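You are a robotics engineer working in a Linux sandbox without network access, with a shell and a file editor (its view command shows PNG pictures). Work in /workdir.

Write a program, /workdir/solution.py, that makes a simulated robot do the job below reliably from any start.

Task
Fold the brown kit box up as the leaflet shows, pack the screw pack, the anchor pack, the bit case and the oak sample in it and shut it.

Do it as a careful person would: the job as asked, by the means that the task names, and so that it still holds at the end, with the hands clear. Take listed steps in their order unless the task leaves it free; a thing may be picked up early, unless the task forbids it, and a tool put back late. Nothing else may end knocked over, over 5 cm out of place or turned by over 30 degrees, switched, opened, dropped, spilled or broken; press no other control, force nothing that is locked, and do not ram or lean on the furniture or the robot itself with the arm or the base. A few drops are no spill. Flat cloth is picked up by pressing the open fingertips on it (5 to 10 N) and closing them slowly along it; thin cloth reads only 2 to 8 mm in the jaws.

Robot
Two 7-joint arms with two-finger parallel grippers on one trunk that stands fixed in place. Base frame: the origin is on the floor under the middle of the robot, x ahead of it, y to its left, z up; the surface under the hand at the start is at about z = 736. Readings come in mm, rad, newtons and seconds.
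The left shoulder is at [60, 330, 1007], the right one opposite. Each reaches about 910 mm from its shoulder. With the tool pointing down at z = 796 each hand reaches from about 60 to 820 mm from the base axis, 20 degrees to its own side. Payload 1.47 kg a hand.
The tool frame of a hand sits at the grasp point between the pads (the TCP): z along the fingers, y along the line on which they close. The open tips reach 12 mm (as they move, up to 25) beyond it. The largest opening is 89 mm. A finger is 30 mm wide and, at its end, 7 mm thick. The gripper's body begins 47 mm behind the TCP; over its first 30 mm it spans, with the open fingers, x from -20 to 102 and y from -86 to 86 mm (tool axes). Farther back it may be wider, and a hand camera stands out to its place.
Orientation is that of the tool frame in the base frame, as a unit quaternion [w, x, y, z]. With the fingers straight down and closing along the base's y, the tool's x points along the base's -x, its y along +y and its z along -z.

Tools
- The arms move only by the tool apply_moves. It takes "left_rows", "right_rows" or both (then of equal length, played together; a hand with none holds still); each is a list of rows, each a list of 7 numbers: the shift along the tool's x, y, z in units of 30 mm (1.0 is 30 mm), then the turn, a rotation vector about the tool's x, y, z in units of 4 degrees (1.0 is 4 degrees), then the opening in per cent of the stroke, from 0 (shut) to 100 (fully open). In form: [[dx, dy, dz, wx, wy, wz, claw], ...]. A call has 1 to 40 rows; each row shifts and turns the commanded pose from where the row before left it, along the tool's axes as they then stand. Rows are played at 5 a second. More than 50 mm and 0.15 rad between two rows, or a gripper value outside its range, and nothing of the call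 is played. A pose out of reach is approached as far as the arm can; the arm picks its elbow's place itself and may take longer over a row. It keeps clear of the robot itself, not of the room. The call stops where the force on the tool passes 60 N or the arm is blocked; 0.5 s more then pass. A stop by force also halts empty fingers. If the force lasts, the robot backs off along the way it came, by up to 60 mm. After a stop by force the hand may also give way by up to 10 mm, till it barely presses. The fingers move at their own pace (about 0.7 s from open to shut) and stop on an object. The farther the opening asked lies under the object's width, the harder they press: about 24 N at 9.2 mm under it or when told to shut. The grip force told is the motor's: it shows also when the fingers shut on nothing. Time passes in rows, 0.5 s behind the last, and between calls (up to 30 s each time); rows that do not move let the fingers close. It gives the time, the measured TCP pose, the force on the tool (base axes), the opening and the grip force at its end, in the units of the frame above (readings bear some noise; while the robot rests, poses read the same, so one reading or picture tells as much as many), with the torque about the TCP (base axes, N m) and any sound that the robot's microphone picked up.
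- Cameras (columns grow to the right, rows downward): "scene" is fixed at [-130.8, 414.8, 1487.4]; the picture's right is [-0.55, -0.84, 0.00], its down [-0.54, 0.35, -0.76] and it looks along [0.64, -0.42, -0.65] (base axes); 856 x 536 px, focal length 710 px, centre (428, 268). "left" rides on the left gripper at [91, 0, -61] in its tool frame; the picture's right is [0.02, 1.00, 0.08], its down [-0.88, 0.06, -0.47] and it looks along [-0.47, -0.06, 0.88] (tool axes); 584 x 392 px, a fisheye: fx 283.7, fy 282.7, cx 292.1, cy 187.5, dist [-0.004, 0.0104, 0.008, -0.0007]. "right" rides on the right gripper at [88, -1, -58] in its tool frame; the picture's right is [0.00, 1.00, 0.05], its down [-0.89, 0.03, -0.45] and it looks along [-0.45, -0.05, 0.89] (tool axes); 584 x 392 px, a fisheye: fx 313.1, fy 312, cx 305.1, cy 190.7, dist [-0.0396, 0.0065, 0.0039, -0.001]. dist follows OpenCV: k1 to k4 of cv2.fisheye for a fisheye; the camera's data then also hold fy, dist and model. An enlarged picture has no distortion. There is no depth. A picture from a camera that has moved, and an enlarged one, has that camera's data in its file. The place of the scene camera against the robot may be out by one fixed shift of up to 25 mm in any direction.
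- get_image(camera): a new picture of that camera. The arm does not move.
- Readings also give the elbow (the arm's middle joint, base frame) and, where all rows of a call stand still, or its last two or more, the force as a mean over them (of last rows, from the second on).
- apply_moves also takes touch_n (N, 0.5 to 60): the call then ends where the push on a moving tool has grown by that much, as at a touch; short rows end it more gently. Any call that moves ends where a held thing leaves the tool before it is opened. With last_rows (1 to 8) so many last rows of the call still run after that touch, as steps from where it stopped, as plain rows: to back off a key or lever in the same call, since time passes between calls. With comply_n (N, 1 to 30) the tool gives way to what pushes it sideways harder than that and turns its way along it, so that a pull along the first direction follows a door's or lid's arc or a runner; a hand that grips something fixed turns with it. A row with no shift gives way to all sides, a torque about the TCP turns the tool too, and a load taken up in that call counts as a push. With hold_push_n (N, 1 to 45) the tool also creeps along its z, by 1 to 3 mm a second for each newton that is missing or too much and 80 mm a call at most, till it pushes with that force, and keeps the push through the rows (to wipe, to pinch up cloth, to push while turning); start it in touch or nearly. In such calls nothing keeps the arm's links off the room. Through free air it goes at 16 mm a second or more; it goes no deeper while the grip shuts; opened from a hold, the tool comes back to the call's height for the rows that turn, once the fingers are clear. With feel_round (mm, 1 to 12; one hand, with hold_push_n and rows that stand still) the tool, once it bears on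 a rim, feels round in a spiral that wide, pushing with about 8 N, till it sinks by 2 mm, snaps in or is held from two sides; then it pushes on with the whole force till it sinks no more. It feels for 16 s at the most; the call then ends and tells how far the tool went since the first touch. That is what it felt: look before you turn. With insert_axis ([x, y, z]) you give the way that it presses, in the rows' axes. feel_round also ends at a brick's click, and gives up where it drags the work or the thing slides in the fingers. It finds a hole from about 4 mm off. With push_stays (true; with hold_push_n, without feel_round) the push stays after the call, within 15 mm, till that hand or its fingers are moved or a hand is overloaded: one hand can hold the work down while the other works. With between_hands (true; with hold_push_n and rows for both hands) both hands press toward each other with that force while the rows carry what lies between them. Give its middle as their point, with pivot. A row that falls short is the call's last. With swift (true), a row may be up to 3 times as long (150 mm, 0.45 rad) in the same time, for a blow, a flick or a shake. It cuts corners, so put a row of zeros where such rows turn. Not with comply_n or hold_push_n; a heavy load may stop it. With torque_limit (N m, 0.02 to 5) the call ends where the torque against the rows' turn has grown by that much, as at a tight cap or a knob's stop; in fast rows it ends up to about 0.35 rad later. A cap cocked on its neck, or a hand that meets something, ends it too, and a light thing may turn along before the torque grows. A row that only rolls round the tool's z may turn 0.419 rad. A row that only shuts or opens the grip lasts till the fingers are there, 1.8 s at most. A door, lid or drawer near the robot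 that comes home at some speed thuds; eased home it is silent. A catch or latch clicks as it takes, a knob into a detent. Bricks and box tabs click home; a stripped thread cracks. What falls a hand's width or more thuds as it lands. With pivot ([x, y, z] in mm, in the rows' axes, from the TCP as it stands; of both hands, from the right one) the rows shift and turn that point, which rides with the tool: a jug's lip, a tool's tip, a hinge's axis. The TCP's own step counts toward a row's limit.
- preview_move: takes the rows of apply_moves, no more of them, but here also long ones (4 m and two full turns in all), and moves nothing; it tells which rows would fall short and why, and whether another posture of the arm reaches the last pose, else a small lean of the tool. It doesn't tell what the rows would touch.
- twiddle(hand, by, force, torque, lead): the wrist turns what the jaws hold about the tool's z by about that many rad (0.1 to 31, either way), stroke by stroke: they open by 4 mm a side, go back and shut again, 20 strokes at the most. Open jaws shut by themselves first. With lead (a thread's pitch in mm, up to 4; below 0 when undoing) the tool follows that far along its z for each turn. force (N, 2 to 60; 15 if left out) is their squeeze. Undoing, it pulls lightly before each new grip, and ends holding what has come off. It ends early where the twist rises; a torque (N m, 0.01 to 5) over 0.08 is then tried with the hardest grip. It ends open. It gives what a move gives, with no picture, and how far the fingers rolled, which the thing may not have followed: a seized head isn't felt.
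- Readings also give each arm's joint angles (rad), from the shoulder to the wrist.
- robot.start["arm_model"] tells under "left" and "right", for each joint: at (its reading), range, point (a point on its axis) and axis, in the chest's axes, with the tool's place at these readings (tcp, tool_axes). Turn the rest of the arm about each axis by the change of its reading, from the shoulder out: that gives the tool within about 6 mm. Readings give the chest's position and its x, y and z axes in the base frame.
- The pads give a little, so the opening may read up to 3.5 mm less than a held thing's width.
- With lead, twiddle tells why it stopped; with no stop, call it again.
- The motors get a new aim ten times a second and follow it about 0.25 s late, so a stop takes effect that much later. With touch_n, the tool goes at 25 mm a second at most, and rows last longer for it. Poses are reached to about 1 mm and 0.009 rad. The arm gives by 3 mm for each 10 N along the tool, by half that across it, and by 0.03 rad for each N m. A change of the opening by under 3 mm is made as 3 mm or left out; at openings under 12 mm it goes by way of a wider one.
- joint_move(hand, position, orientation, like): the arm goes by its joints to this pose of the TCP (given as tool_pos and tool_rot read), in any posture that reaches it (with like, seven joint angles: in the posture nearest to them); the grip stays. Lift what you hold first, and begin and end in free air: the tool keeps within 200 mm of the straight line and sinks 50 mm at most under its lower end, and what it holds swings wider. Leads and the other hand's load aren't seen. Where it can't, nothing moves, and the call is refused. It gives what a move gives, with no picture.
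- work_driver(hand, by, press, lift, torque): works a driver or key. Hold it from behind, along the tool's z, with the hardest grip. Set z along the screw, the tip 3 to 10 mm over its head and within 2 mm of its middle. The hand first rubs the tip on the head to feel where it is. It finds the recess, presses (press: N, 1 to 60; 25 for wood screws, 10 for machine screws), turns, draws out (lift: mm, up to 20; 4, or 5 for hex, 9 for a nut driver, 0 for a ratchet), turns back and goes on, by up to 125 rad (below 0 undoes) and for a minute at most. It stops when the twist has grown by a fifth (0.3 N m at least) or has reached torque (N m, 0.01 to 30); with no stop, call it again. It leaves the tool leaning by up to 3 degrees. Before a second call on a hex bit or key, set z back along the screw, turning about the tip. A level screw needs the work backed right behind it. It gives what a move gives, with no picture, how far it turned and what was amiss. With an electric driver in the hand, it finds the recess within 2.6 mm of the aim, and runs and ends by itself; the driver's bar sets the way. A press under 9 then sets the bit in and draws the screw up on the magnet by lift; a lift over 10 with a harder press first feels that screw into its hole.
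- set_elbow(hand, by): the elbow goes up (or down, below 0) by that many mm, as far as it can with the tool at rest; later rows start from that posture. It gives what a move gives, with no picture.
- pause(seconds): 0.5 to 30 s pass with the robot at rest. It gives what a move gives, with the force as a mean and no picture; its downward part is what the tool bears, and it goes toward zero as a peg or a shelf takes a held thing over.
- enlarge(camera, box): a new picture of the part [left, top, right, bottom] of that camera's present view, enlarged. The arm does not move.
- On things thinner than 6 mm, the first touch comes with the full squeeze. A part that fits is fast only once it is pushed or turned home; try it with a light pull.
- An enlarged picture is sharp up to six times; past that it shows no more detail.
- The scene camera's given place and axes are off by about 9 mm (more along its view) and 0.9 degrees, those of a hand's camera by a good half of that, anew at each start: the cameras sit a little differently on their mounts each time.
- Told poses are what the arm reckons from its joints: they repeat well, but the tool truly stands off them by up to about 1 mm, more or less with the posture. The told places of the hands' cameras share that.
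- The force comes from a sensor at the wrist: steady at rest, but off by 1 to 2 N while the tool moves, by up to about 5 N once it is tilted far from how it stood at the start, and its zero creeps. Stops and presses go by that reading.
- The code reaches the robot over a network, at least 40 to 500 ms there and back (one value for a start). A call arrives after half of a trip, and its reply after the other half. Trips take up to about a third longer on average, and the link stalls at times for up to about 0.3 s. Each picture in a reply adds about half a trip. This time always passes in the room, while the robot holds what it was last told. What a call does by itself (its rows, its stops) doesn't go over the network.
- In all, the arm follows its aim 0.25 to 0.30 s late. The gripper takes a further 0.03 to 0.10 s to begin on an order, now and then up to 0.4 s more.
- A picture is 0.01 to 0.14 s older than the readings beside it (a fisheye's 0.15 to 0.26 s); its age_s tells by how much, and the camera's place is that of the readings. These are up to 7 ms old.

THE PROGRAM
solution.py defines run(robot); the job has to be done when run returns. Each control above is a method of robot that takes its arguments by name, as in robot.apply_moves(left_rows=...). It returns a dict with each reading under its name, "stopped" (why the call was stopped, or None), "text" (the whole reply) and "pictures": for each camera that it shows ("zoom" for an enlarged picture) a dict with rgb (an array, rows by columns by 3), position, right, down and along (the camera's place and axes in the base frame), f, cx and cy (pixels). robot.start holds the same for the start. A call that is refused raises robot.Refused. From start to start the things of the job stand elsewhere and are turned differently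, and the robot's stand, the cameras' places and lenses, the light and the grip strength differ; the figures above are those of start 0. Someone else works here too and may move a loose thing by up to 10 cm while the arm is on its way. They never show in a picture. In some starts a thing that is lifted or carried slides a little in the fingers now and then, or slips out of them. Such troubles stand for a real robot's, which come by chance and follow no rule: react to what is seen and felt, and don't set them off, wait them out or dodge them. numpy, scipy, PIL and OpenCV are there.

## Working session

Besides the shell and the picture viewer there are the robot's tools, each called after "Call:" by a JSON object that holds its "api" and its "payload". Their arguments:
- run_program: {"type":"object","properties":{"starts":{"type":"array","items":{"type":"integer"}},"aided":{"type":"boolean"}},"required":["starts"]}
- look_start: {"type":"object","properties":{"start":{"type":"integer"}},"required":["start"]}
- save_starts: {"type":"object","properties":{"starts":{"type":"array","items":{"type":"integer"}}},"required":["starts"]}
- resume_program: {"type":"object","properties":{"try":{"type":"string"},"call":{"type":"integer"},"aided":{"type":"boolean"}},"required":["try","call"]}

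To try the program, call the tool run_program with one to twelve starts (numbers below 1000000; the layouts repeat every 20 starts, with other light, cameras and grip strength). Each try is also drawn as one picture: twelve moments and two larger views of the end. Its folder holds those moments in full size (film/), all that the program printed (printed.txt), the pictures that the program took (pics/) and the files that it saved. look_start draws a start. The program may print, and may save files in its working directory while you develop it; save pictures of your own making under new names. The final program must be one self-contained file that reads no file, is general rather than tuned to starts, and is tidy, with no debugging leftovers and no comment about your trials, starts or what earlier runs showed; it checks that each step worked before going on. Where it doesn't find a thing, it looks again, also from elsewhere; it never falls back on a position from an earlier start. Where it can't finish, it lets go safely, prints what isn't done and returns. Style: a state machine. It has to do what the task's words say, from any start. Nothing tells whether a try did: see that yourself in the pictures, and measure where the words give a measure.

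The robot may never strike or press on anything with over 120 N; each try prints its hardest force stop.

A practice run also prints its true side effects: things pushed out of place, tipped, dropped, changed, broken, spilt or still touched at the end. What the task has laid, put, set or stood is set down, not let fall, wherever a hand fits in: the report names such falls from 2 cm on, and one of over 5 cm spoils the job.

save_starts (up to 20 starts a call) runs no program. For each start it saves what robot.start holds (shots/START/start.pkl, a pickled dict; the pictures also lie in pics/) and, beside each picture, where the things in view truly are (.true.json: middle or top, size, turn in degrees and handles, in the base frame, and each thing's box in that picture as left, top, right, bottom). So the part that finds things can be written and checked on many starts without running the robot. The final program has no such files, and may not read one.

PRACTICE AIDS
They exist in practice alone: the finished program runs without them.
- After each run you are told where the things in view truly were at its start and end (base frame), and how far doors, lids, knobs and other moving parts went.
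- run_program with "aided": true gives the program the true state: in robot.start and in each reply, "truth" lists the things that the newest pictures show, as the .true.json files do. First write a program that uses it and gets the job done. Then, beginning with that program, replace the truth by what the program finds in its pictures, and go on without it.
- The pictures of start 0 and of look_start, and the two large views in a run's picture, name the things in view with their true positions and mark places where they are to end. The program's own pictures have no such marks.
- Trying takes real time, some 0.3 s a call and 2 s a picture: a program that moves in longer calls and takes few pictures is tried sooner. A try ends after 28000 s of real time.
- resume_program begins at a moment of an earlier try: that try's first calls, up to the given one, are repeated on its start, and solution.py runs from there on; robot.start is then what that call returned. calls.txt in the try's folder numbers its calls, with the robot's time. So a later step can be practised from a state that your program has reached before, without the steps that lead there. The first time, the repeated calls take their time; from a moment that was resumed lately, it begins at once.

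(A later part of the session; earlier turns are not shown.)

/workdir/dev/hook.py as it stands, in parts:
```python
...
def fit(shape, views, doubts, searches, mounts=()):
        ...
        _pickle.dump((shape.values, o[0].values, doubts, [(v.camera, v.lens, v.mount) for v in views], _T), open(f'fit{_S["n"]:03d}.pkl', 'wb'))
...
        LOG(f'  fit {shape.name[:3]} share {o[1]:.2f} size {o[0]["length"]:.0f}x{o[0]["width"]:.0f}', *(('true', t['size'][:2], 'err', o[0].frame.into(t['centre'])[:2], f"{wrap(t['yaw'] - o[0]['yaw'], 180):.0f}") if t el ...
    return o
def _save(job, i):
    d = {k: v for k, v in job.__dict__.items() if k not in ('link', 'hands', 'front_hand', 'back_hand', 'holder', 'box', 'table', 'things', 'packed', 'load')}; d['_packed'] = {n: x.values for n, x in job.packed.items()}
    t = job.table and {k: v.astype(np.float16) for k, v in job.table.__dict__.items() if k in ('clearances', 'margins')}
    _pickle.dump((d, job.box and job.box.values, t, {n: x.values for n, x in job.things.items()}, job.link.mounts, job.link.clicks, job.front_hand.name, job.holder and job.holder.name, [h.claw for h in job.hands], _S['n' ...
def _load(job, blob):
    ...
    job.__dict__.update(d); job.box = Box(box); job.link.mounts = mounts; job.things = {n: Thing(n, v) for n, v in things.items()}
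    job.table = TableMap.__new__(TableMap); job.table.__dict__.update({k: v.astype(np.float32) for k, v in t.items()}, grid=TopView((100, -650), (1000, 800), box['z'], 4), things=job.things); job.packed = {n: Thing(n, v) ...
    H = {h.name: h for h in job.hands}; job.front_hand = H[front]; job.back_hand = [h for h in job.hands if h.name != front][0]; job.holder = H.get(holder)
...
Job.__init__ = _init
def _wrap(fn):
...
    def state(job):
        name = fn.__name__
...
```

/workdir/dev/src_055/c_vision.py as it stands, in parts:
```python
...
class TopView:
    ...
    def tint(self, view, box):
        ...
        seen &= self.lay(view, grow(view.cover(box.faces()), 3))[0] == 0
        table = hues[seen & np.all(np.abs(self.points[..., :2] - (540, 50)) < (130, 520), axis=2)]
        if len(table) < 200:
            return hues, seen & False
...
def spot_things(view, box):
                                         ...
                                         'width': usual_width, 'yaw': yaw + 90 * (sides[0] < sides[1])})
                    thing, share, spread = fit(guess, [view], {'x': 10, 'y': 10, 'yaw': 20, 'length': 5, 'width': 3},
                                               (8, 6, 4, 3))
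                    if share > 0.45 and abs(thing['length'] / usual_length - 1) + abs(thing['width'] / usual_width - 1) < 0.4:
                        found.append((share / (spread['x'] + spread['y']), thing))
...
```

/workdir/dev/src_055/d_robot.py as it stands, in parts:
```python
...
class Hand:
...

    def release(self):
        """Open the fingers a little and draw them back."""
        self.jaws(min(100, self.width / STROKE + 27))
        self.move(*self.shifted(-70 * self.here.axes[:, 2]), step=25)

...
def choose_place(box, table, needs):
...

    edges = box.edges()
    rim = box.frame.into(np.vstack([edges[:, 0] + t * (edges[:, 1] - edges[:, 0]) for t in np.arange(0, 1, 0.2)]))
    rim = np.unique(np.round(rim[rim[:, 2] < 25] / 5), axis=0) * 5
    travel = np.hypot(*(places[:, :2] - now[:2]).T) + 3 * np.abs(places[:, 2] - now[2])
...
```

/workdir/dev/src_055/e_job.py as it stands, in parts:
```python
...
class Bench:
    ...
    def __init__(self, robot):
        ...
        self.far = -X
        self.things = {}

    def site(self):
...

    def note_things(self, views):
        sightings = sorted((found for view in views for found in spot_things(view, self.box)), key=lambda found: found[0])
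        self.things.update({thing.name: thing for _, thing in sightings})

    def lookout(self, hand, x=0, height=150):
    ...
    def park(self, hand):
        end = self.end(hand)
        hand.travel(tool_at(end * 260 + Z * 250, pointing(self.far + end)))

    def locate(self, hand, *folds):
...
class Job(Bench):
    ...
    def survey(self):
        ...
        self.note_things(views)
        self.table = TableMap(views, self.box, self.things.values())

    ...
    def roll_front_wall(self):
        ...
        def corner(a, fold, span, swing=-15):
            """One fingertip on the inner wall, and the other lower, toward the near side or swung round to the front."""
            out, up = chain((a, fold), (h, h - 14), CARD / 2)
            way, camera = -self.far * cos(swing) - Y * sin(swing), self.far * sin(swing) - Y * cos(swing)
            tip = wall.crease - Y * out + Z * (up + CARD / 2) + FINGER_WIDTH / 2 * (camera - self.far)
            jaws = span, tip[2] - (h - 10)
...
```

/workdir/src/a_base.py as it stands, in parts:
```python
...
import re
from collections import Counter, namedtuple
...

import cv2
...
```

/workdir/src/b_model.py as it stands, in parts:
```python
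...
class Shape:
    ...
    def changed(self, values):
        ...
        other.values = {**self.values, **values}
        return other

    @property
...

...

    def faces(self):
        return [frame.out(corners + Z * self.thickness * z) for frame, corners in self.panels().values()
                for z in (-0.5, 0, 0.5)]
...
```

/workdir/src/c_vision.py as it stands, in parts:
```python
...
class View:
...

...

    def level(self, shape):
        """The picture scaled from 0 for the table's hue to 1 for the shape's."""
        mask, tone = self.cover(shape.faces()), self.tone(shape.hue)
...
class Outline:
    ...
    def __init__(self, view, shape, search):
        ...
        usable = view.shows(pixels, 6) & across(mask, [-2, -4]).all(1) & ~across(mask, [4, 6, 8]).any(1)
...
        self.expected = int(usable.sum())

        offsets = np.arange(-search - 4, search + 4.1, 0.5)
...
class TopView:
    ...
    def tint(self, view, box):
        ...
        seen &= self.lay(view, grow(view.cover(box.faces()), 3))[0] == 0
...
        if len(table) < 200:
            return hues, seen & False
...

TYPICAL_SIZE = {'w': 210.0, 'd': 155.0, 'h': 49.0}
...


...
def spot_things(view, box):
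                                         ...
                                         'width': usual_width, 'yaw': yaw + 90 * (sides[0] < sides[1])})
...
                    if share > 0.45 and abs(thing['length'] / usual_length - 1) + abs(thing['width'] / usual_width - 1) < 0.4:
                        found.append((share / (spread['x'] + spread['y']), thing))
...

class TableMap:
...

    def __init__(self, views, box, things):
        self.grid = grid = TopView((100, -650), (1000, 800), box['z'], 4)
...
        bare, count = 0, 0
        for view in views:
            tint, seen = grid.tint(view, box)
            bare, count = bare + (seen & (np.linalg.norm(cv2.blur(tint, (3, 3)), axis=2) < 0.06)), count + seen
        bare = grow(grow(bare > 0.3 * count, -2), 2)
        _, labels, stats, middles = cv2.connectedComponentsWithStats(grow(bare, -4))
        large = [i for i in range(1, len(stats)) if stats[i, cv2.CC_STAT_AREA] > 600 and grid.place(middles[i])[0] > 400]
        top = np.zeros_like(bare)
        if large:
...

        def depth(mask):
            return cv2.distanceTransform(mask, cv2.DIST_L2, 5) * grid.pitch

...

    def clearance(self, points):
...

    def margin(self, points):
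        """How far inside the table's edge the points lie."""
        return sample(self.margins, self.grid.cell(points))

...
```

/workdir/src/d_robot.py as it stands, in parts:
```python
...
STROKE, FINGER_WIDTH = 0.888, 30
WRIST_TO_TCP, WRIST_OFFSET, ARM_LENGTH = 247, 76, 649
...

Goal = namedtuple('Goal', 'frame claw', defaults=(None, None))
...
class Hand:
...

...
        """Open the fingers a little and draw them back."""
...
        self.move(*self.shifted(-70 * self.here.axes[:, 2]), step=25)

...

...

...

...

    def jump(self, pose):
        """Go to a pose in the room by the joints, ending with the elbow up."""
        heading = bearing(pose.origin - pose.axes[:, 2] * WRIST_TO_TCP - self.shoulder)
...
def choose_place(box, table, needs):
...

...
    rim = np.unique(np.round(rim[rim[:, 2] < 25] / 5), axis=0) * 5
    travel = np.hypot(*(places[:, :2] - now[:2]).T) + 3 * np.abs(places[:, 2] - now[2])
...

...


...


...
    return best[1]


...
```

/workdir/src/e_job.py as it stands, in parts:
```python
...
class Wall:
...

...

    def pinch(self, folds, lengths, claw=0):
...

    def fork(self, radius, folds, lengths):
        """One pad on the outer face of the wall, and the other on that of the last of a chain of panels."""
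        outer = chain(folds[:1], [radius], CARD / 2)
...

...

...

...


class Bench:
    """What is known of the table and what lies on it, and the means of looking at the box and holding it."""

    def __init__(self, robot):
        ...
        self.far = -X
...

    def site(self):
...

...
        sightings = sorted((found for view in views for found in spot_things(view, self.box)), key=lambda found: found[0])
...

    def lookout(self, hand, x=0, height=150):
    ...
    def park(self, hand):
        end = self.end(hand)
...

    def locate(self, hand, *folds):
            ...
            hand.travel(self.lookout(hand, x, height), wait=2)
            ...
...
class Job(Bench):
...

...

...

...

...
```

```bash
cd /workdir && python3 - <<'E'
p='src/c_vision.py'; s=open(p).read()
s=s.replace('''    def level(self, shape):
''','''    def hide(self, shape):
        """Treat what this shape covers like the dark fingers, as out of sight."""
        self.light[grow(self.cover(shape.faces()), 10) > 0] = 0

    def level(self, shape):
''')
s=s.replace('''        self.expected = int(usable.sum())
''','''        usable &= across(view.light, [-4, 4]).max(1) > DARK
        self.expected = int(usable.sum())
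''')
s=s.replace('''        table = hues[seen & np.all(np.abs(self.points[..., :2] - (540, 50)) < (130, 520), axis=2)]
''','''        middle = np.clip(view.frame.origin[0], 540, 720), 50
        table = hues[seen & np.all(np.abs(self.points[..., :2] - middle) < (130, 520), axis=2)]
''')
a=s.index("class TableMap:")
s=s[:a]+'''class TableMap:
    """Where the table is and what stands on it.  `things` is the caller's own record, and may change."""

    def __init__(self, views, box, things):
        self.grid = grid = TopView((100, -650), (1000, 800), box['z'], 4)
        self.things = things
        bare, count = 0, 0
        for view in views:
            tint, seen = grid.tint(view, box)
            bare, count = bare + (seen & (np.linalg.norm(cv2.blur(tint, (3, 3)), axis=2) < 0.06)), count + seen
        bare = grow(grow(bare > 0.3 * count, -2), 2)
        _, labels, stats, middles = cv2.connectedComponentsWithStats(grow(bare, -4))
        large = [i for i in range(1, len(stats)) if stats[i, cv2.CC_STAT_AREA] > 600 and grid.place(middles[i])[0] > 400]
        top = np.zeros_like(bare)
        if large:
            cv2.fillConvexPoly(top, cv2.convexHull(cv2.findNonZero(grow(np.isin(labels, large), 5))), 1)
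        loose = grow(grid.cover(box.faces()), 3) | grow(grid.cover([thing.faces()[0] for thing in things.values()]), 5)
        free = grow(grow(bare | loose | (grow(top, -6) == 0) & (grid.points[..., 0] < 550), 3), -2)

        def depth(mask):
            return cv2.distanceTransform(mask, cv2.DIST_L2, 5) * grid.pitch

        self.clearances, self.margins = depth(free) - depth(1 - free), depth(top) - depth(1 - top)

    def clearance(self, points):
        """How far the points are from anything on the table except the box."""
        gaps = [sample(self.clearances, self.grid.cell(points))]
        for thing in self.things.values():
            beyond = np.abs(thing.frame.into(points)[..., :2]) - (thing['length'] / 2, thing['width'] / 2)
            gaps.append(np.linalg.norm(np.maximum(beyond, 0), axis=-1) + np.minimum(beyond.max(axis=-1), 0) - 3)
        return np.min(gaps, axis=0)

    def margin(self, points):
        """How far inside the table's edge the points lie."""
        return sample(self.margins, self.grid.cell(points))

    def fences(self):
        """Points over the outline of whatever stands on the table and is not part of the job."""
        outline = self.grid.points[(-16 < self.clearances) & (self.clearances < -10)][::3]
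        return np.vstack([outline + Z * z for z in (30, 90, 150)])


'''
open(p,'w').write(s)

p='src/b_model.py'; s=open(p).read()
s=s.replace('''    def faces(self):
''','''    def rim(self):
        """Points along all edges, in the room."""
        edges = self.edges()
        return np.vstack([edges[:, 0] + t * (edges[:, 1] - edges[:, 0]) for t in np.arange(0, 1, 0.2)])

    def faces(self):
''')
open(p,'w').write(s)

p='src/d_robot.py'; s=open(p).read()
s=s.replace('''    edges = box.edges()
    rim = box.frame.into(np.vstack([edges[:, 0] + t * (edges[:, 1] - edges[:, 0]) for t in np.arange(0, 1, 0.2)]))
''','''    rim = box.frame.into(box.rim())
''')
s=s.replace('''    def jump(self, pose):
''','''    def wrist_turn(self, pose):
        """How far the camera is turned from pointing away from the shoulder, at a pose in the room."""
        return wrap(bearing(pose.axes[:, 0]) - bearing(pose.out(-Z * WRIST_TO_TCP) - self.shoulder))

    def cruise(self, goal):
        """Travel to a goal by way of a height that clears the open lid, turning the wrist within its range."""
        def over(pose):
            arm = (pose.origin - self.shoulder) * (1, 1, 0)
            place = self.shoulder + arm * min(1, CRUISE_REACH / norm(arm))
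            return Frame((*place[:2], max(pose.origin[2], self.site().origin[2] + CRUISE_HEIGHT)), pose.axes)

        first, last = over(self.pose), over(self.site() * goal.frame)
        middle = (first.origin + last.origin) / 2
        camera = bearing(middle - self.shoulder) + (self.wrist_turn(first) + self.wrist_turn(last)) / 2
        way = first, Frame(middle, pointing((cos(camera), sin(camera)))), last
        self.travel(*[Goal(self.site().inverse() * pose) for pose in way])
        self.travel(goal, wait=2)

    def jump(self, pose):
''')
s=s.replace("WRIST_TO_TCP, WRIST_OFFSET, ARM_LENGTH = 247, 76, 649\n","WRIST_TO_TCP, WRIST_OFFSET, ARM_LENGTH = 247, 76, 649\nCRUISE_HEIGHT, CRUISE_REACH = 245, 600\n")
s=s.replace('''    def release(self):
        """Open the fingers a little and draw them back."""
        self.jaws(min(100, self.width / STROKE + 27))
''','''    def release(self, by=24):
        """Open the fingers a little and draw them back."""
        self.jaws(min(100, (self.width + by) / STROKE))
''')
s+='''
GRIP_HEIGHT = 6
# The room that the open fingers, the gripper's body and its camera take up: two corners each, in the tool's frame.
HAND_BLOCKS = np.array([((-15, -58, -40), (15, 58, 14)), ((-45, -86, -260), (45, 86, -40)), ((0, -30, -120), (125, 30, -40))])


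def crowding(pose, points):
    """How deep any of the points lies in the room that a hand needs at this pose."""
    local = pose.into(points)[:, None]
    return max(0, np.minimum(local - HAND_BLOCKS[:, 0], HAND_BLOCKS[:, 1] - local).min(axis=2).max() + 10)


def choose_grip(hand, thing, obstacles):
    """The open hand's pose across the thing, in the thing's frame: upright and square, where reach and room allow."""
    best = np.inf, None
    for skew in (0, -12, 12, -25, 25):
        for along in (vec(cos(skew), sin(skew)) * s for s in SIDES):
            for lean in (0, 15, 25, 33, 40):
                grip = tool_at(Z * (GRIP_HEIGHT + 8 * sin(lean)), pointing(along, -along * lean), thing['width'] / STROKE).frame
                poses = [thing.frame * grip * Frame(-Z * back) for back in (0, 50, 100)]
                short = max(15 - hand.reach_left(pose.origin, pose.axes[:, 2]) for pose in poses)
                cost = (10 * (lean > 0) + lean / 10 + abs(skew) / 3 + 3 * max(0, short)
                        + max(crowding(pose, obstacles) for pose in poses) / 2
                        + np.interp(abs(hand.wrist_turn(poses[0])), (0, 140, 170), (0, 3, 100)))
                if cost < best[0]:
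                    best = cost, grip
    return best[1]


def choose_spot(hand, table, obstacles):
    """A place on the table, near the hand, where it has room to set a thing down and to grip it from above."""
    spots = table.grid.points[::8, ::8]
    cost = (np.maximum(85 - table.clearance(spots), 0) + np.maximum(70 - table.margin(spots), 0)
            + np.maximum(np.linalg.norm((spots - hand.shoulder)[..., :2], axis=2) - 650, 0)
            + np.linalg.norm((spots - hand.pose.origin)[..., :2], axis=2) / 10)
    cost += np.maximum(140 - np.linalg.norm(spots[..., None, :2] - obstacles[:, :2], axis=3).min(axis=2), 0)
    return spots.reshape(-1, 3)[np.argmin(cost)]


'''
open(p,'w').write(s)

p='src/e_job.py'; s=open(p).read()
s=s.replace('''    def pinch(self, folds, lengths, claw=0):
        """The fingers along both faces of the last of a chain of panels, which begins with the wall."""
        out, up = chain(folds, lengths)
        tip = self.crease + self.away * out + Z * (up + CARD / 2)
        return tool_at(tip, pointing(self.camera, self.away * (90 - sum(folds))), claw)
''','''    def point(self, folds, lengths, outside=0):
        """Where a chain of panels ends that begins with the wall; or a point that far outside its end."""
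        out, up = chain(folds, lengths, outside)
        return self.crease + self.away * out + Z * (up + CARD / 2)

    def pinch(self, folds, lengths, claw=0):
        """The fingers along both faces of the last of a chain of panels."""
        return tool_at(self.point(folds, lengths), pointing(self.camera, self.away * (90 - sum(folds))), claw)
''')
s=s.replace('''            out, up = chain((a, fold), (h, h - 14), CARD / 2)
''','').replace("tip = wall.crease - Y * out + Z * (up + CARD / 2) + FINGER_WIDTH","tip = wall.point((a, fold), (h, h - 14), CARD / 2) + FINGER_WIDTH")
s=s.replace("        self.things = {}\n","        self.things, self.packed = {}, {}\n        self.load = None\n")
s=s.replace("self.table = TableMap(views, self.box, self.things.values())","self.table = TableMap(views, self.box, self.things)")
s=s.replace('''            views.append(self.link.look(hand.name))
            for shifts''','''            views.append(self.link.look(hand.name))
            if self.load:
                views[-1].hide(self.load.thing_now())
            for shifts''')
s=s.replace('''class Bench:
''','''class Load(namedtuple('Load', 'hand thing grip')):
    """A thing in a hand; `grip` is the hand's pose in the thing's frame."""

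    def thing_now(self):
        frame = self.hand.pose * self.grip.inverse()
        return self.thing.changed({**dict(zip('xyz', frame.origin)), 'yaw': bearing(frame.axes[:, 0])})

    def held(self):
        return self.hand.claw == 0 and abs(self.hand.width - self.thing['width']) < 8


class Bench:
''')
s=s.rstrip('\n')+'''

    def search(self, name):
        """Look all over the table for a thing."""
        for x, spread in ((510, 300), (400, 430), (380, 200), (560, 220)):
            for hand in self.hands:
                self.park(hand)
            self.note_things(self.look_with_both(x, 50, spread, self.box['z'] + 240, (1, 0), (-28, 0)))
            if name in self.things:
                return
        raise Trouble(f'the {name} was not found')

    def pick(self, name):
        """Close in on a thing in two looks, grip it and lift it."""
        for _ in range(5):
            if name not in self.things:
                self.search(name)
            expected = self.things.pop(name)
            hand = self.hands[int(expected['y'] < 0)]
            grip = choose_grip(hand, expected, np.vstack([self.box.rim(), self.table.fences()]))

            def over(thing, back):
                return Goal(self.site().inverse() * thing.frame * grip * Frame(-Z * back), 100)

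            self.park(self.other(hand))
            hand.cruise(over(expected, 130))
            self.note_things([self.link.look(hand.name)], [name])
            thing = self.things.get(name)
            if not thing or norm(thing.frame.origin - expected.frame.origin) > 25 or abs(wrap(thing['yaw'] - expected['yaw'], 180)) > 15:
                continue
            thing = thing.changed({'yaw': expected['yaw'] + wrap(thing['yaw'] - expected['yaw'], 180)})
            hand.move(over(thing, 45), step=30, wait=2)
            thing, share, _ = fit(thing, [self.link.look(hand.name)], THING_DOUBT, (16, 10, 6, 4))
            if share < 0.3:
                continue
            hand.move(over(thing, 22))
            if hand.move(over(thing, 0), step=5, touch_n=5):
                continue
            hand.jaws(0)
            self.load = Load(hand, thing, grip)
            if not self.load.held():
                raise Trouble(f'the {name} was not gripped')
            # The pads turn the thing square to them.
            square = Frame(axes=turn(Z, -wrap(bearing(grip.axes[:, 1]) - 90, 180)))
            self.load = Load(hand, thing.changed({'width': hand.width + 1}), square * grip)
            del self.things[name]
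            hand.move(over(thing, 50))
            return
        raise Trouble(f'the {name} could not be reached')

    def lower(self, place, shifts=((0, 0),)):
        """Lower the load to a place (in the box's frame) until it rests, and let go.  Shifts dodge what is in the way."""
        load, hand = self.load, self.load.hand
        for shift in shifts:
            above, below = [Goal(Frame((*shift, z)) * place * load.grip) for z in (27, -5)]
            hand.move(above, step=25)
            if not load.held():
                raise Trouble(f'the {load.thing.name} slipped from the fingers')
            hand.move(below, step=4, touch_n=3)
            if hand.here.origin[2] - below.frame.origin[2] < 13:
                break
        thing = load.thing_now().changed({'z': self.box['z'] + place.origin[2]})
        self.load = None
        hand.release(8)
        return thing

    def set_aside(self):
        """Set the load down on the table, where it can be gripped from above."""
        hand, thing = self.load.hand, self.load.thing_now()
        spot = choose_spot(hand, self.table, self.box.rim())
        place = self.site().inverse() * Frame(spot, thing.frame.axes)
        hand.cruise(Goal(Frame(Z * 50) * place * self.load.grip))
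        self.things[thing.name] = self.lower(place)

    def slot(self, thing):
        """Where a thing goes on the box's floor: three side by side, and the bit case across behind them."""
        w, d, _ = self.box.size
        known = {**self.things, **self.packed, thing.name: thing}
        screws, anchors, bits, oak = [(known[n]['length'], known[n]['width']) if n in known else THINGS[n][:2] for n in THINGS]
        side = w / 2 - np.clip((w - screws[1] - anchors[1] - oak[1]) / 2 - 13, 17, 24)
        slack = d - 26 - screws[0] - bits[1]
        row, middle = 17 + slack / 4 + (screws[0] - d) / 2, (anchors[1] - screws[1]) / 2
        x, y, yaw = dict(zip(THINGS, ((side - screws[1] / 2, row, 90), (anchors[1] / 2 - side, row, 90),
                                      (middle, (d - bits[1]) / 2 - 9 - slack / 4, 0), (middle, row, 90))))[thing.name]
        return Frame((x, y, CARD), turn(Z, yaw))

    def pack(self, name):
        self.pick(name)
        if self.load.grip.axes[2, 2] > -0.99:
            self.set_aside()
            self.pick(name)
        hand, thing, grip = self.load
        if hand is self.back_hand:
            self.park(hand)
        self.front_hand.cruise(self.lookout(self.front_hand))
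        self.locate(self.front_hand)
        self.park(self.other(hand))

        place = self.slot(thing)
        if (place * grip).axes[:, 0] @ (self.far + self.end(hand)) < 0:
            place = place * Frame(axes=turn(Z, 180))
        above = Goal(Frame(Z * (self.box['h'] + 25)) * place * grip)
        (hand.cruise if hand is self.back_hand else hand.travel)(above)
        self.packed[name] = self.lower(place, ((0, 0), (4, 3), (-4, 3), (0, -5), (0, 0)))
        hand.travel(*hand.shifted(Z * 40), wait=2)
        self.link.look(hand.name)

    def shut_lid(self):
        """One hand swings the lid over; the other first backs the box up and then leads the flap in behind the front wall."""
        _, d, h = self.box.size
        front, back, wall = self.front_hand, self.back_hand, self.back_wall()

        def backstop(out, up):
            return tool_at((0, -d / 2 - out, up), pointing(self.far, -Y * 56))

        def behind(a, lid, claw, off):
            return tool_at(wall.point((a, lid), (h, 66), off), pointing(self.far, Y * 52), claw, -Y)

        def fork(lid):
            return wall.fork(h - 7, (90, lid), (h, 66))

        def on_flap(lid, flap, radius, off=0):
            off += CARD / 2 + 5 * abs(sin(lid + flap - 135))
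            return tool_at(wall.point((90, lid, flap), (h, d - 10, radius * (h - 9) / 40), off), pointing(self.far, -Y * 45))

        self.park(back)
        self.locate(front)
        front.travel(backstop(40, 90), backstop(20, h - 14))
        front.move(backstop(5, h - 14))
        back.travel(tool_at((0, d / 2 + 230, 220), pointing(self.far, Y * 30)),
                    tool_at((0, d / 2 + 220, 50), pointing(self.far, Y * 52)))
        back.move(behind(30, 0, 0, 12), behind(41, 8, 0, 8), behind(60, 15, 20, 7), behind(78, 30, 50, 5), behind(88, 45, 70, 3))
        back.move(fork(55), step=8)
        front.move(backstop(45, 40), tool_at((0, -d / 2 - 45, h + 120), pointing(self.far, -Y * 45)), on_flap(55, 43, 28, 20), step=30)
        for folds in ((55, 43, 28), (55, 60, 28), (56, 80, 28), (58, 100, 26), (60, 112, 23)):
            front.move(on_flap(*folds), step=8)
        for folds in ((67, 112, 21), (74, 110, 20), (80, 104, 20)):
            self.together({front: [on_flap(*folds)], back: [fork(folds[0])]}, step=6, swing=3)
        front.move(*front.shifted((0, -25, 5)))
        for lid in (85, 90, 92):
            back.move(fork(lid), step=4)
        back.move(*back.shifted((0, 5, 5), (0, 40, 100)))
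        self.note({'back': 90, 'lid': 90, 'flap': 90, ('wing', 1): 90, ('wing', -1): 90})
        self.park(back)
        front.move(*front.shifted((0, -20, 80)))
        self.locate(front, 'lid')
        self.park(front)

'''
s=s.replace('''    def note_things(self, views):
        sightings = sorted((found for view in views for found in spot_things(view, self.box)), key=lambda found: found[0])
        self.things.update({thing.name: thing for _, thing in sightings})
''','''    def note_things(self, views, names=THINGS):
        sightings = sorted((found for view in views for found in spot_things(view, self.box)), key=lambda found: found[0])
        self.things.update({thing.name: thing for _, thing in sightings if thing.name in set(names) - set(self.packed)})
''')
s=s.replace('''        hand.travel(tool_at(end * 260 + Z * 250, pointing(self.far + end)))
''','''        goal = tool_at(end * 260 + Z * 250, pointing(self.far + end))
        if norm(hand.here.origin - goal.frame.origin) > 25:
            hand.cruise(goal)
''')
open(p,'w').write(s)

p='src/c_vision.py'; s=open(p).read()
s=s.replace('''                    thing, share, spread = fit(guess, [view], {'x': 10, 'y': 10, 'yaw': 20, 'length': 5, 'width': 3},
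                                               (8, 6, 4, 3))
''','''                    thing, share, spread = fit(guess, [view], THING_DOUBT, (8, 6, 4, 3))
''').replace("TYPICAL_SIZE = {'w': 210.0, 'd': 155.0, 'h': 49.0}\n","TYPICAL_SIZE = {'w': 210.0, 'd': 155.0, 'h': 49.0}\nTHING_DOUBT = {'x': 10, 'y': 10, 'yaw': 20, 'length': 5, 'width': 3}\n")
open(p,'w').write(s)

p='src/z_run.py'; s=open(p).read()
s=s.replace('''    (Job.fold_flap, "folding the lid's flap"),
''','''    (Job.fold_flap, "folding the lid's flap"),
    *[(partial(Job.pack, name=name), f'packing the {name}') for name in THINGS],
    (Job.shut_lid, 'shutting the lid'),
''')
open(p,'w').write(s)
p='src/a_base.py'; s=open(p).read()
s=s.replace("from collections import Counter, namedtuple\n","from collections import Counter, namedtuple\nfrom functools import partial\n")
open(p,'w').write(s)

p='dev/hook.py'; s=open(p).read()
s=s.replace("'box', 'table', 'things')}","'box', 'table', 'things', 'packed', 'load')}; d['_packed'] = {n: x.values for n, x in job.packed.items()}")
s=s.replace("if k != 'grid'}","if k in ('clearances', 'margins')}")
s=s.replace("grid=TopView((100, -650), (1000, 800), box['z'], 4))","grid=TopView((100, -650), (1000, 800), box['z'], 4), things=job.things); job.packed = {n: Thing(n, v) for n, v in job.__dict__.pop('_packed', {}).items()}")
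s=s.replace("def _wrap(fn):\n","def _wrap(fn):\n    if not hasattr(fn, '__name__'): fn.__name__ = 'pack_' + fn.keywords['name'].split()[0]\n")
s=s.replace("    return o\ndef _save","""    elif _sys._getframe(1).f_code.co_name != 'spot_things' or _S['job'].table:
        t = _T.get(shape.name)
        LOG(f'  fit {shape.name[:3]} share {o[1]:.2f} size {o[0]["length"]:.0f}x{o[0]["width"]:.0f}', *(('true', t['size'][:2], 'err', o[0].frame.into(t['centre'])[:2], f"{wrap(t['yaw'] - o[0]['yaw'], 180):.0f}") if t else (o[0].frame.origin,)))
    return o
def _save""")
open(p,'w').write(s)
E
dev/b from=055_start100:end:pack_screw
```

```text
resume runs/055_start100 call 267
```

Call:
{"api": "resume_program", "payload": {"try": "055_start100", "call": 267, "aided": true}}

```text
start 100: the program ran to its end; ended at 544 s after 18 calls; force stops 0; side effects: none; picture: runs/056_start100/film.png
truly, at the start (base frame, mm): brown kit box middle [477.0, 32.0, 738.0], turned 141.0 degrees; screw pack middle [778.0, -273.0, 745.0], turned 60.0 degrees; brown kit box inside top [476.0, 31.0, 739.0], turned 141.0 degrees; anchor pack middle [453.0, 421.0, 746.0], turned -161.0 degrees; bit case middle [550.0, 312.0, 746.0], turned 163.0 degrees; oak sample middle [588.0, -276.0, 745.0], turned -9.0 degrees; brown kit box left lid wing middle [439.0, -208.0, 738.0], turned to 0.0 degrees (shut 90.0, open 0.0); brown kit box left back ear middle [513.0, -134.0, 738.0], turned to 0.0 degrees (shut 90.0, open 0.0); brown kit box back wall middle [410.0, -50.0, 738.0], turned to -0.0 degrees (shut 90.0, open 0.0); brown kit box lid middle [346.0, -127.0, 738.0], turned to -0.0 degrees (shut 90.0, open 0.0); brown kit box left side middle [580.0, -53.0, 738.0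], turned to 0.0 degrees (shut 90.0, open 0.0); brown kit box lid flap middle [285.0, -202.0, 738.0], turned to 0.0 degrees (shut 90.0, open 0.0); brown kit box right lid wing middle [249.0, -52.0, 738.0], turned to 0.0 degrees (shut 90.0, open 0.0); brown kit box right front ear middle [442.0, 198.0, 738.0], turned to -0.0 degrees (shut 90.0, open 0.0); brown kit box right back ear middle [308.0, 35.0, 738.0], turned to 0.0 degrees (shut 90.0, open 0.0); brown kit box right side middle [374.0, 116.0, 738.0], turned to 0.0 degrees (shut 90.0, open 0.0)
truly, at the end (base frame, mm): brown kit box middle [441.0, 73.0, 738.0], turned -178.0 degrees; screw pack middle [774.0, -283.0, 745.0], turned 60.0 degrees; brown kit box inside top [441.0, 72.0, 739.0], turned -178.0 degrees; anchor pack middle [453.0, 421.0, 746.0], turned -161.0 degrees; bit case middle [550.0, 312.0, 746.0], turned 163.0 degrees; oak sample middle [611.0, -282.0, 745.0], turned -28.0 degrees; brown kit box wall top middle [438.0, 149.0, 792.0], turned to 87.9 degrees (shut 90.0, open 0.0); brown kit box front wall middle [438.0, 153.0, 765.0], turned to 89.5 degrees (shut 90.0, open 0.0); brown kit box inner wall middle [438.0, 145.0, 765.0], turned to 91.3 degrees (shut 90.0, open 0.0); brown kit box lid flap middle [450.0, -170.0, 881.0], turned to 44.1 degrees (shut 90.0, open 0.0); brown kit box left lid wing middle [548.0, -94.0, 833.0], turned to 93.1 degrees (shut 90.0, open 0.0); brown kit box lid middle [448.0, -107.0, 814.0], turned to -0.0 degrees (shut 90.0, open 0.0); brown kit box left side middle [547.0, 77.0, 765.0], turned to 89.9 degrees (shut 90.0, open 0.0); brown kit box right side middle [334.0, 69.0, 765.0], turned to 89.2 degrees (shut 90.0, open 0.0); brown kit box right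 back ear middle [366.0, -6.0, 765.0], turned to 88.3 degrees (shut 90.0, open 0.0); brown kit box left back ear middle [521.0, 0.0, 765.0], turned to 88.5 degrees (shut 90.0, open 0.0)
truly, parts that move: brown kit box left lid wing turns from 90 (shut) to 0 (open) degrees: 0 at the start, 0 to 170.4 on the way, 93.1 at the end; brown kit box left back ear turns from 90 (shut) to 0 (open) degrees: 0 at the start, 0 to 88.8 on the way, 88.5 at the end; brown kit box back wall turns from 90 (shut) to 0 (open) degrees: -0 at the start, -0 to 53.1 on the way, 36.8 at the end; brown kit box lid turns from 90 (shut) to 0 (open) degrees: -0 at the start, -0.7 to 13.2 on the way, -0 at the end; brown kit box left side turns from 90 (shut) to 0 (open) degrees: 0 at the start, 0 to 90.4 on the way, 89.9 at the end; brown kit box lid flap turns from 90 (shut) to 0 (open) degrees: 0 at the start, -0.3 to 88 on the way, 44.1 at the end; brown kit box right lid wing turns from 90 (shut) to 0 (open) degrees: 0 at the start, -0.6 to 172 on the way, 94.4 at the end; brown kit box right front ear turns from 90 (shut) to 0 (open) degrees: -0 at the start, -0 to 103.8 on the way, 89.6 at the end
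```

```bash
cd /workdir && dev/s . . 170 | grep -v "elbow\|get_image E"
```

```text
# runs/056_start100
== pack_screw call 267 t 516 
268 cruise:11 F [0.1 -259.9 249.2] f[-1 1 0] w0 el-118 bw=37 fw=90 iw=91 lbe=88 lf=44 llw=93 rbe=88 rlw=94 wt=88 E[-2 2 -1]0 
270 cruise:12 F [0.3 -260.3 250.5] f[-1 1 0] w0 el-66 E[-2 2 -1]0 
272 cruise:11 B [-213.4 415.6 223.5] f[0 1 0] w0 lfe=90 ls=90 rfe=90 rs=89 E[-2 2 -1]0 
273 cruise:12 B [-285.1 424.8 128.1] f[0 0 0] w89 E[-2 2 -1]0 
 fit oak share 0.48 size 70x44 true [70.0, 44.0] err [-241. -63.7] -43
 fit scr share 1.00 size 76x49 true [76.0, 49.0] err [0.5 -0.3] -1
 fit oak share 0.88 size 68x42 true [70.0, 44.0] err [0.1 -0.6] 0
275 pick:19 B [-311.5 385.3 56.9] f[0 0 0] w89 E[-2 2 -1]0 
 fit scr share 0.97 size 76x48 true [76.0, 49.0] err [0.4 -0.1] -1
277 pick:23 B [-317.2 374.4 38.4] f[0 0 0] w89 E[-2 2 -1]0 
278 pick:24 B [-323.8 365. 19.4] f[0 0 0] w89 E[-2 2 -1]0 
279 pick:26 B [-326.6 360.1 10.3] f[0 0 0] w48 E[-2 2 -1]0 
280 pick:34 B [-309.1 387.1 60.6] f[0 0 0] w88 E[-2 2 -1]0 scr[-323 369 8]58/0 
281 cruise:11 B [-204.7 480.5 235.1] f[0 1 0] w88 E[-2 2 -1]0 
282 cruise:12 B [-218. 481. 69.1] f[0 0 0] w88 E[-2 2 -1]0 
283 lower:5 B [-218.1 482.5 46.8] f[0 0 0] w88 E[-2 2 -1]0 
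!! TROUBLE pack_screw the screw pack slipped from the fingers
== END call 285 t 544 E[-2 2 -1]0 bw=37 fw=90 iw=91 lbe=88 lf=44 lfe=90 llw=93 ls=90 rbe=88 rfe=90 rlw=94 rs=89 wt=88
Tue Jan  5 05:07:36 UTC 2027
```

```bash
cd /workdir && python3 - <<'E'
p='src/e_job.py'; s=open(p).read()
s=s.replace("            hand.move(over(thing, 50))\n","            hand.move(Goal(over(thing, 50).frame))\n")
open(p,'w').write(s)
p='src/c_vision.py'; s=open(p).read()
s=s.replace("if share > 0.45 and abs(thing","if share > 0.55 and abs(thing")
open(p,'w').write(s)
E
dev/b from=055_start100:end:pack_screw; cat dev/t5.py; head -12 dev/t1.py
```

```text
resume runs/055_start100 call 267
exec(open('/workdir/dev/t1.py').read().split("if __name__")[0])
F=pickle.load(open('/tmp/fits.pkl','rb')); ims=[]
for s in F:
    V,T,M=loadv(s); box=Box(F[s][0]); t=time.time()
    for h in M: M[h][:]=F[s][1][h]
    st=pickle.load(open(f'/workdir/shots/{s}/start.pkl','rb')); V+=[View(c,st['pictures'][c],M[c]) for c in('left','right')]
    A=[x for v in V for x in spot_things(v,box)]; line=f'{s} '
    for n in THINGS:
        c=sorted([x for x in A if x[1].name==n],key=lambda x:-x[0]); b=T[n]
        er=lambda f:np.array([f['x']-b['centre'][0],f['y']-b['centre'][1],wrap(f['yaw']-b['yaw'],180),f['length']-b['size'][0],f['width']-b['size'][1]])
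        line+=f"| {n[:3]} {len(c)} bad{sum(norm(er(x[1])[:2])>15 for x in c)} {er(c[0][1]).round().astype(int) if c else ''}"
    m=TableMap(V,box); print(line,f'{time.time()-t:.1f}')
    im=np.dstack([m.grid.cover(box.faces())*255,m.free*150,m.top*200]).astype(np.uint8); ims.append(im.transpose(1,0,2)[::-1,::-1])
ims+=[0*ims[0]]*2
cv2.imwrite('/workdir/dev/v.png',np.vstack([np.hstack(ims[i:i+4]) for i in range(0,12,4)])[...,::-1])
import pickle,sys,time
for f in ('a_base','b_model','c_vision'): exec(open(f'/workdir/src/{f}.py').read())
np.set_printoptions(precision=1,suppress=True,linewidth=220)
import glob
def loadv(s):
    V,T=pickle.load(open(sorted(glob.glob(f'/workdir/runs/*_start{s}/views.pkl'))[0],'rb'))
    M={c:np.zeros(6) for c in('left','right','scene')}
    return [View(c,p,M[c]) for c,p,_ in V if c!='scene'],T,M
def draw(view,box,search=3,z=2):
    im=cv2.resize(view.rgb.astype(np.uint8),None,fx=z,fy=z,interpolation=cv2.INTER_CUBIC)
    for f,c in box.panels().values():
        c=f.out(c+Z*1.5); rim=(c[:,None]+np.arange(8)[None,:,None]/8*(np.roll(c,-1,0)-c)[:,None]).reshape(-1,3)
```

Call:
{"api": "resume_program", "payload": {"try": "055_start100", "call": 267, "aided": true}}

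```text
start 100: the program ran to its end; ended at 724 s after 136 calls; force stops 0; side effects: none; picture: runs/057_start100/film.png
truly, at the start (base frame, mm): brown kit box middle [477.0, 32.0, 738.0], turned 141.0 degrees; screw pack middle [778.0, -273.0, 745.0], turned 60.0 degrees; brown kit box inside top [476.0, 31.0, 739.0], turned 141.0 degrees; anchor pack middle [453.0, 421.0, 746.0], turned -161.0 degrees; bit case middle [550.0, 312.0, 746.0], turned 163.0 degrees; oak sample middle [588.0, -276.0, 745.0], turned -9.0 degrees; brown kit box left lid wing middle [439.0, -208.0, 738.0], turned to 0.0 degrees (shut 90.0, open 0.0); brown kit box left back ear middle [513.0, -134.0, 738.0], turned to 0.0 degrees (shut 90.0, open 0.0); brown kit box back wall middle [410.0, -50.0, 738.0], turned to -0.0 degrees (shut 90.0, open 0.0); brown kit box lid middle [346.0, -127.0, 738.0], turned to -0.0 degrees (shut 90.0, open 0.0); brown kit box left side middle [580.0, -53.0, 738.0], turned to 0.0 degrees (shut 90.0, open 0.0); brown kit box lid flap middle [285.0, -202.0, 738.0], turned to 0.0 degrees (shut 90.0, open 0.0); brown kit box right lid wing middle [249.0, -52.0, 738.0], turned to 0.0 degrees (shut 90.0, open 0.0); brown kit box right front ear middle [442.0, 198.0, 738.0], turned to -0.0 degrees (shut 90.0, open 0.0); brown kit box right back ear middle [308.0, 35.0, 738.0], turned to 0.0 degrees (shut 90.0, open 0.0); brown kit box right side middle [374.0, 116.0, 738.0], turned to 0.0 degrees (shut 90.0, open 0.0)
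truly, at the end (base frame, mm): brown kit box middle [441.0, 74.0, 738.0], turned -178.0 degrees; screw pack middle [381.0, 91.0, 748.0], turned 92.0 degrees; brown kit box inside top [441.0, 72.0, 739.0], turned -178.0 degrees; anchor pack middle [499.0, 94.0, 749.0], turned -89.0 degrees; bit case middle [440.0, 26.0, 749.0], turned -178.0 degrees; oak sample middle [442.0, 93.0, 748.0], turned -89.0 degrees; brown kit box wall top middle [438.0, 149.0, 792.0], turned to 87.9 degrees (shut 90.0, open 0.0); brown kit box front wall middle [438.0, 153.0, 765.0], turned to 89.5 degrees (shut 90.0, open 0.0); brown kit box inner wall middle [438.0, 145.0, 765.0], turned to 91.3 degrees (shut 90.0, open 0.0); brown kit box left front ear middle [514.0, 152.0, 765.0], turned to 89.6 degrees (shut 90.0, open 0.0); brown kit box lid flap middle [450.0, -173.0, 877.0], turned to 44.1 degrees (shut 90.0, open 0.0); brown kit box left side middle [547.0, 78.0, 765.0], turned to 89.9 degrees (shut 90.0, open 0.0); brown kit box right side middle [334.0, 69.0, 765.0], turned to 89.1 degrees (shut 90.0, open 0.0); brown kit box lid middle [448.0, -109.0, 812.0], turned to -0.3 degrees (shut 90.0, open 0.0); brown kit box left back ear middle [521.0, 0.0, 765.0], turned to 88.5 degrees (shut 90.0, open 0.0); brown kit box right back ear middle [366.0, -6.0, 765.0], turned to 88.3 degrees (shut 90.0, open 0.0)
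truly, parts that move: brown kit box left lid wing turns from 90 (shut) to 0 (open) degrees: 0 at the start, 0 to 93.1 on the way, 93.1 at the end; brown kit box left back ear turns from 90 (shut) to 0 (open) degrees: 0 at the start, 0 to 88.5 on the way, 88.5 at the end; brown kit box back wall turns from 90 (shut) to 0 (open) degrees: -0 at the start, -0 to 36.8 on the way, 35.6 at the end; brown kit box lid turns from 90 (shut) to 0 (open) degrees: -0 at the start, -0.3 to -0 on the way, -0.3 at the end; brown kit box left side turns from 90 (shut) to 0 (open) degrees: 0 at the start, 0 to 89.9 on the way, 89.9 at the end; brown kit box lid flap turns from 90 (shut) to 0 (open) degrees: 0 at the start, 0 to 44.1 on the way, 44.1 at the end; brown kit box right lid wing turns from 90 (shut) to 0 (open) degrees: 0 at the start, 0 to 94.4 on the way, 94.3 at the end; brown kit box right front ear turns from 90 (shut) to 0 (open) degrees: -0 at the start, -0 to 89.6 on the way, 89.6 at the end
```

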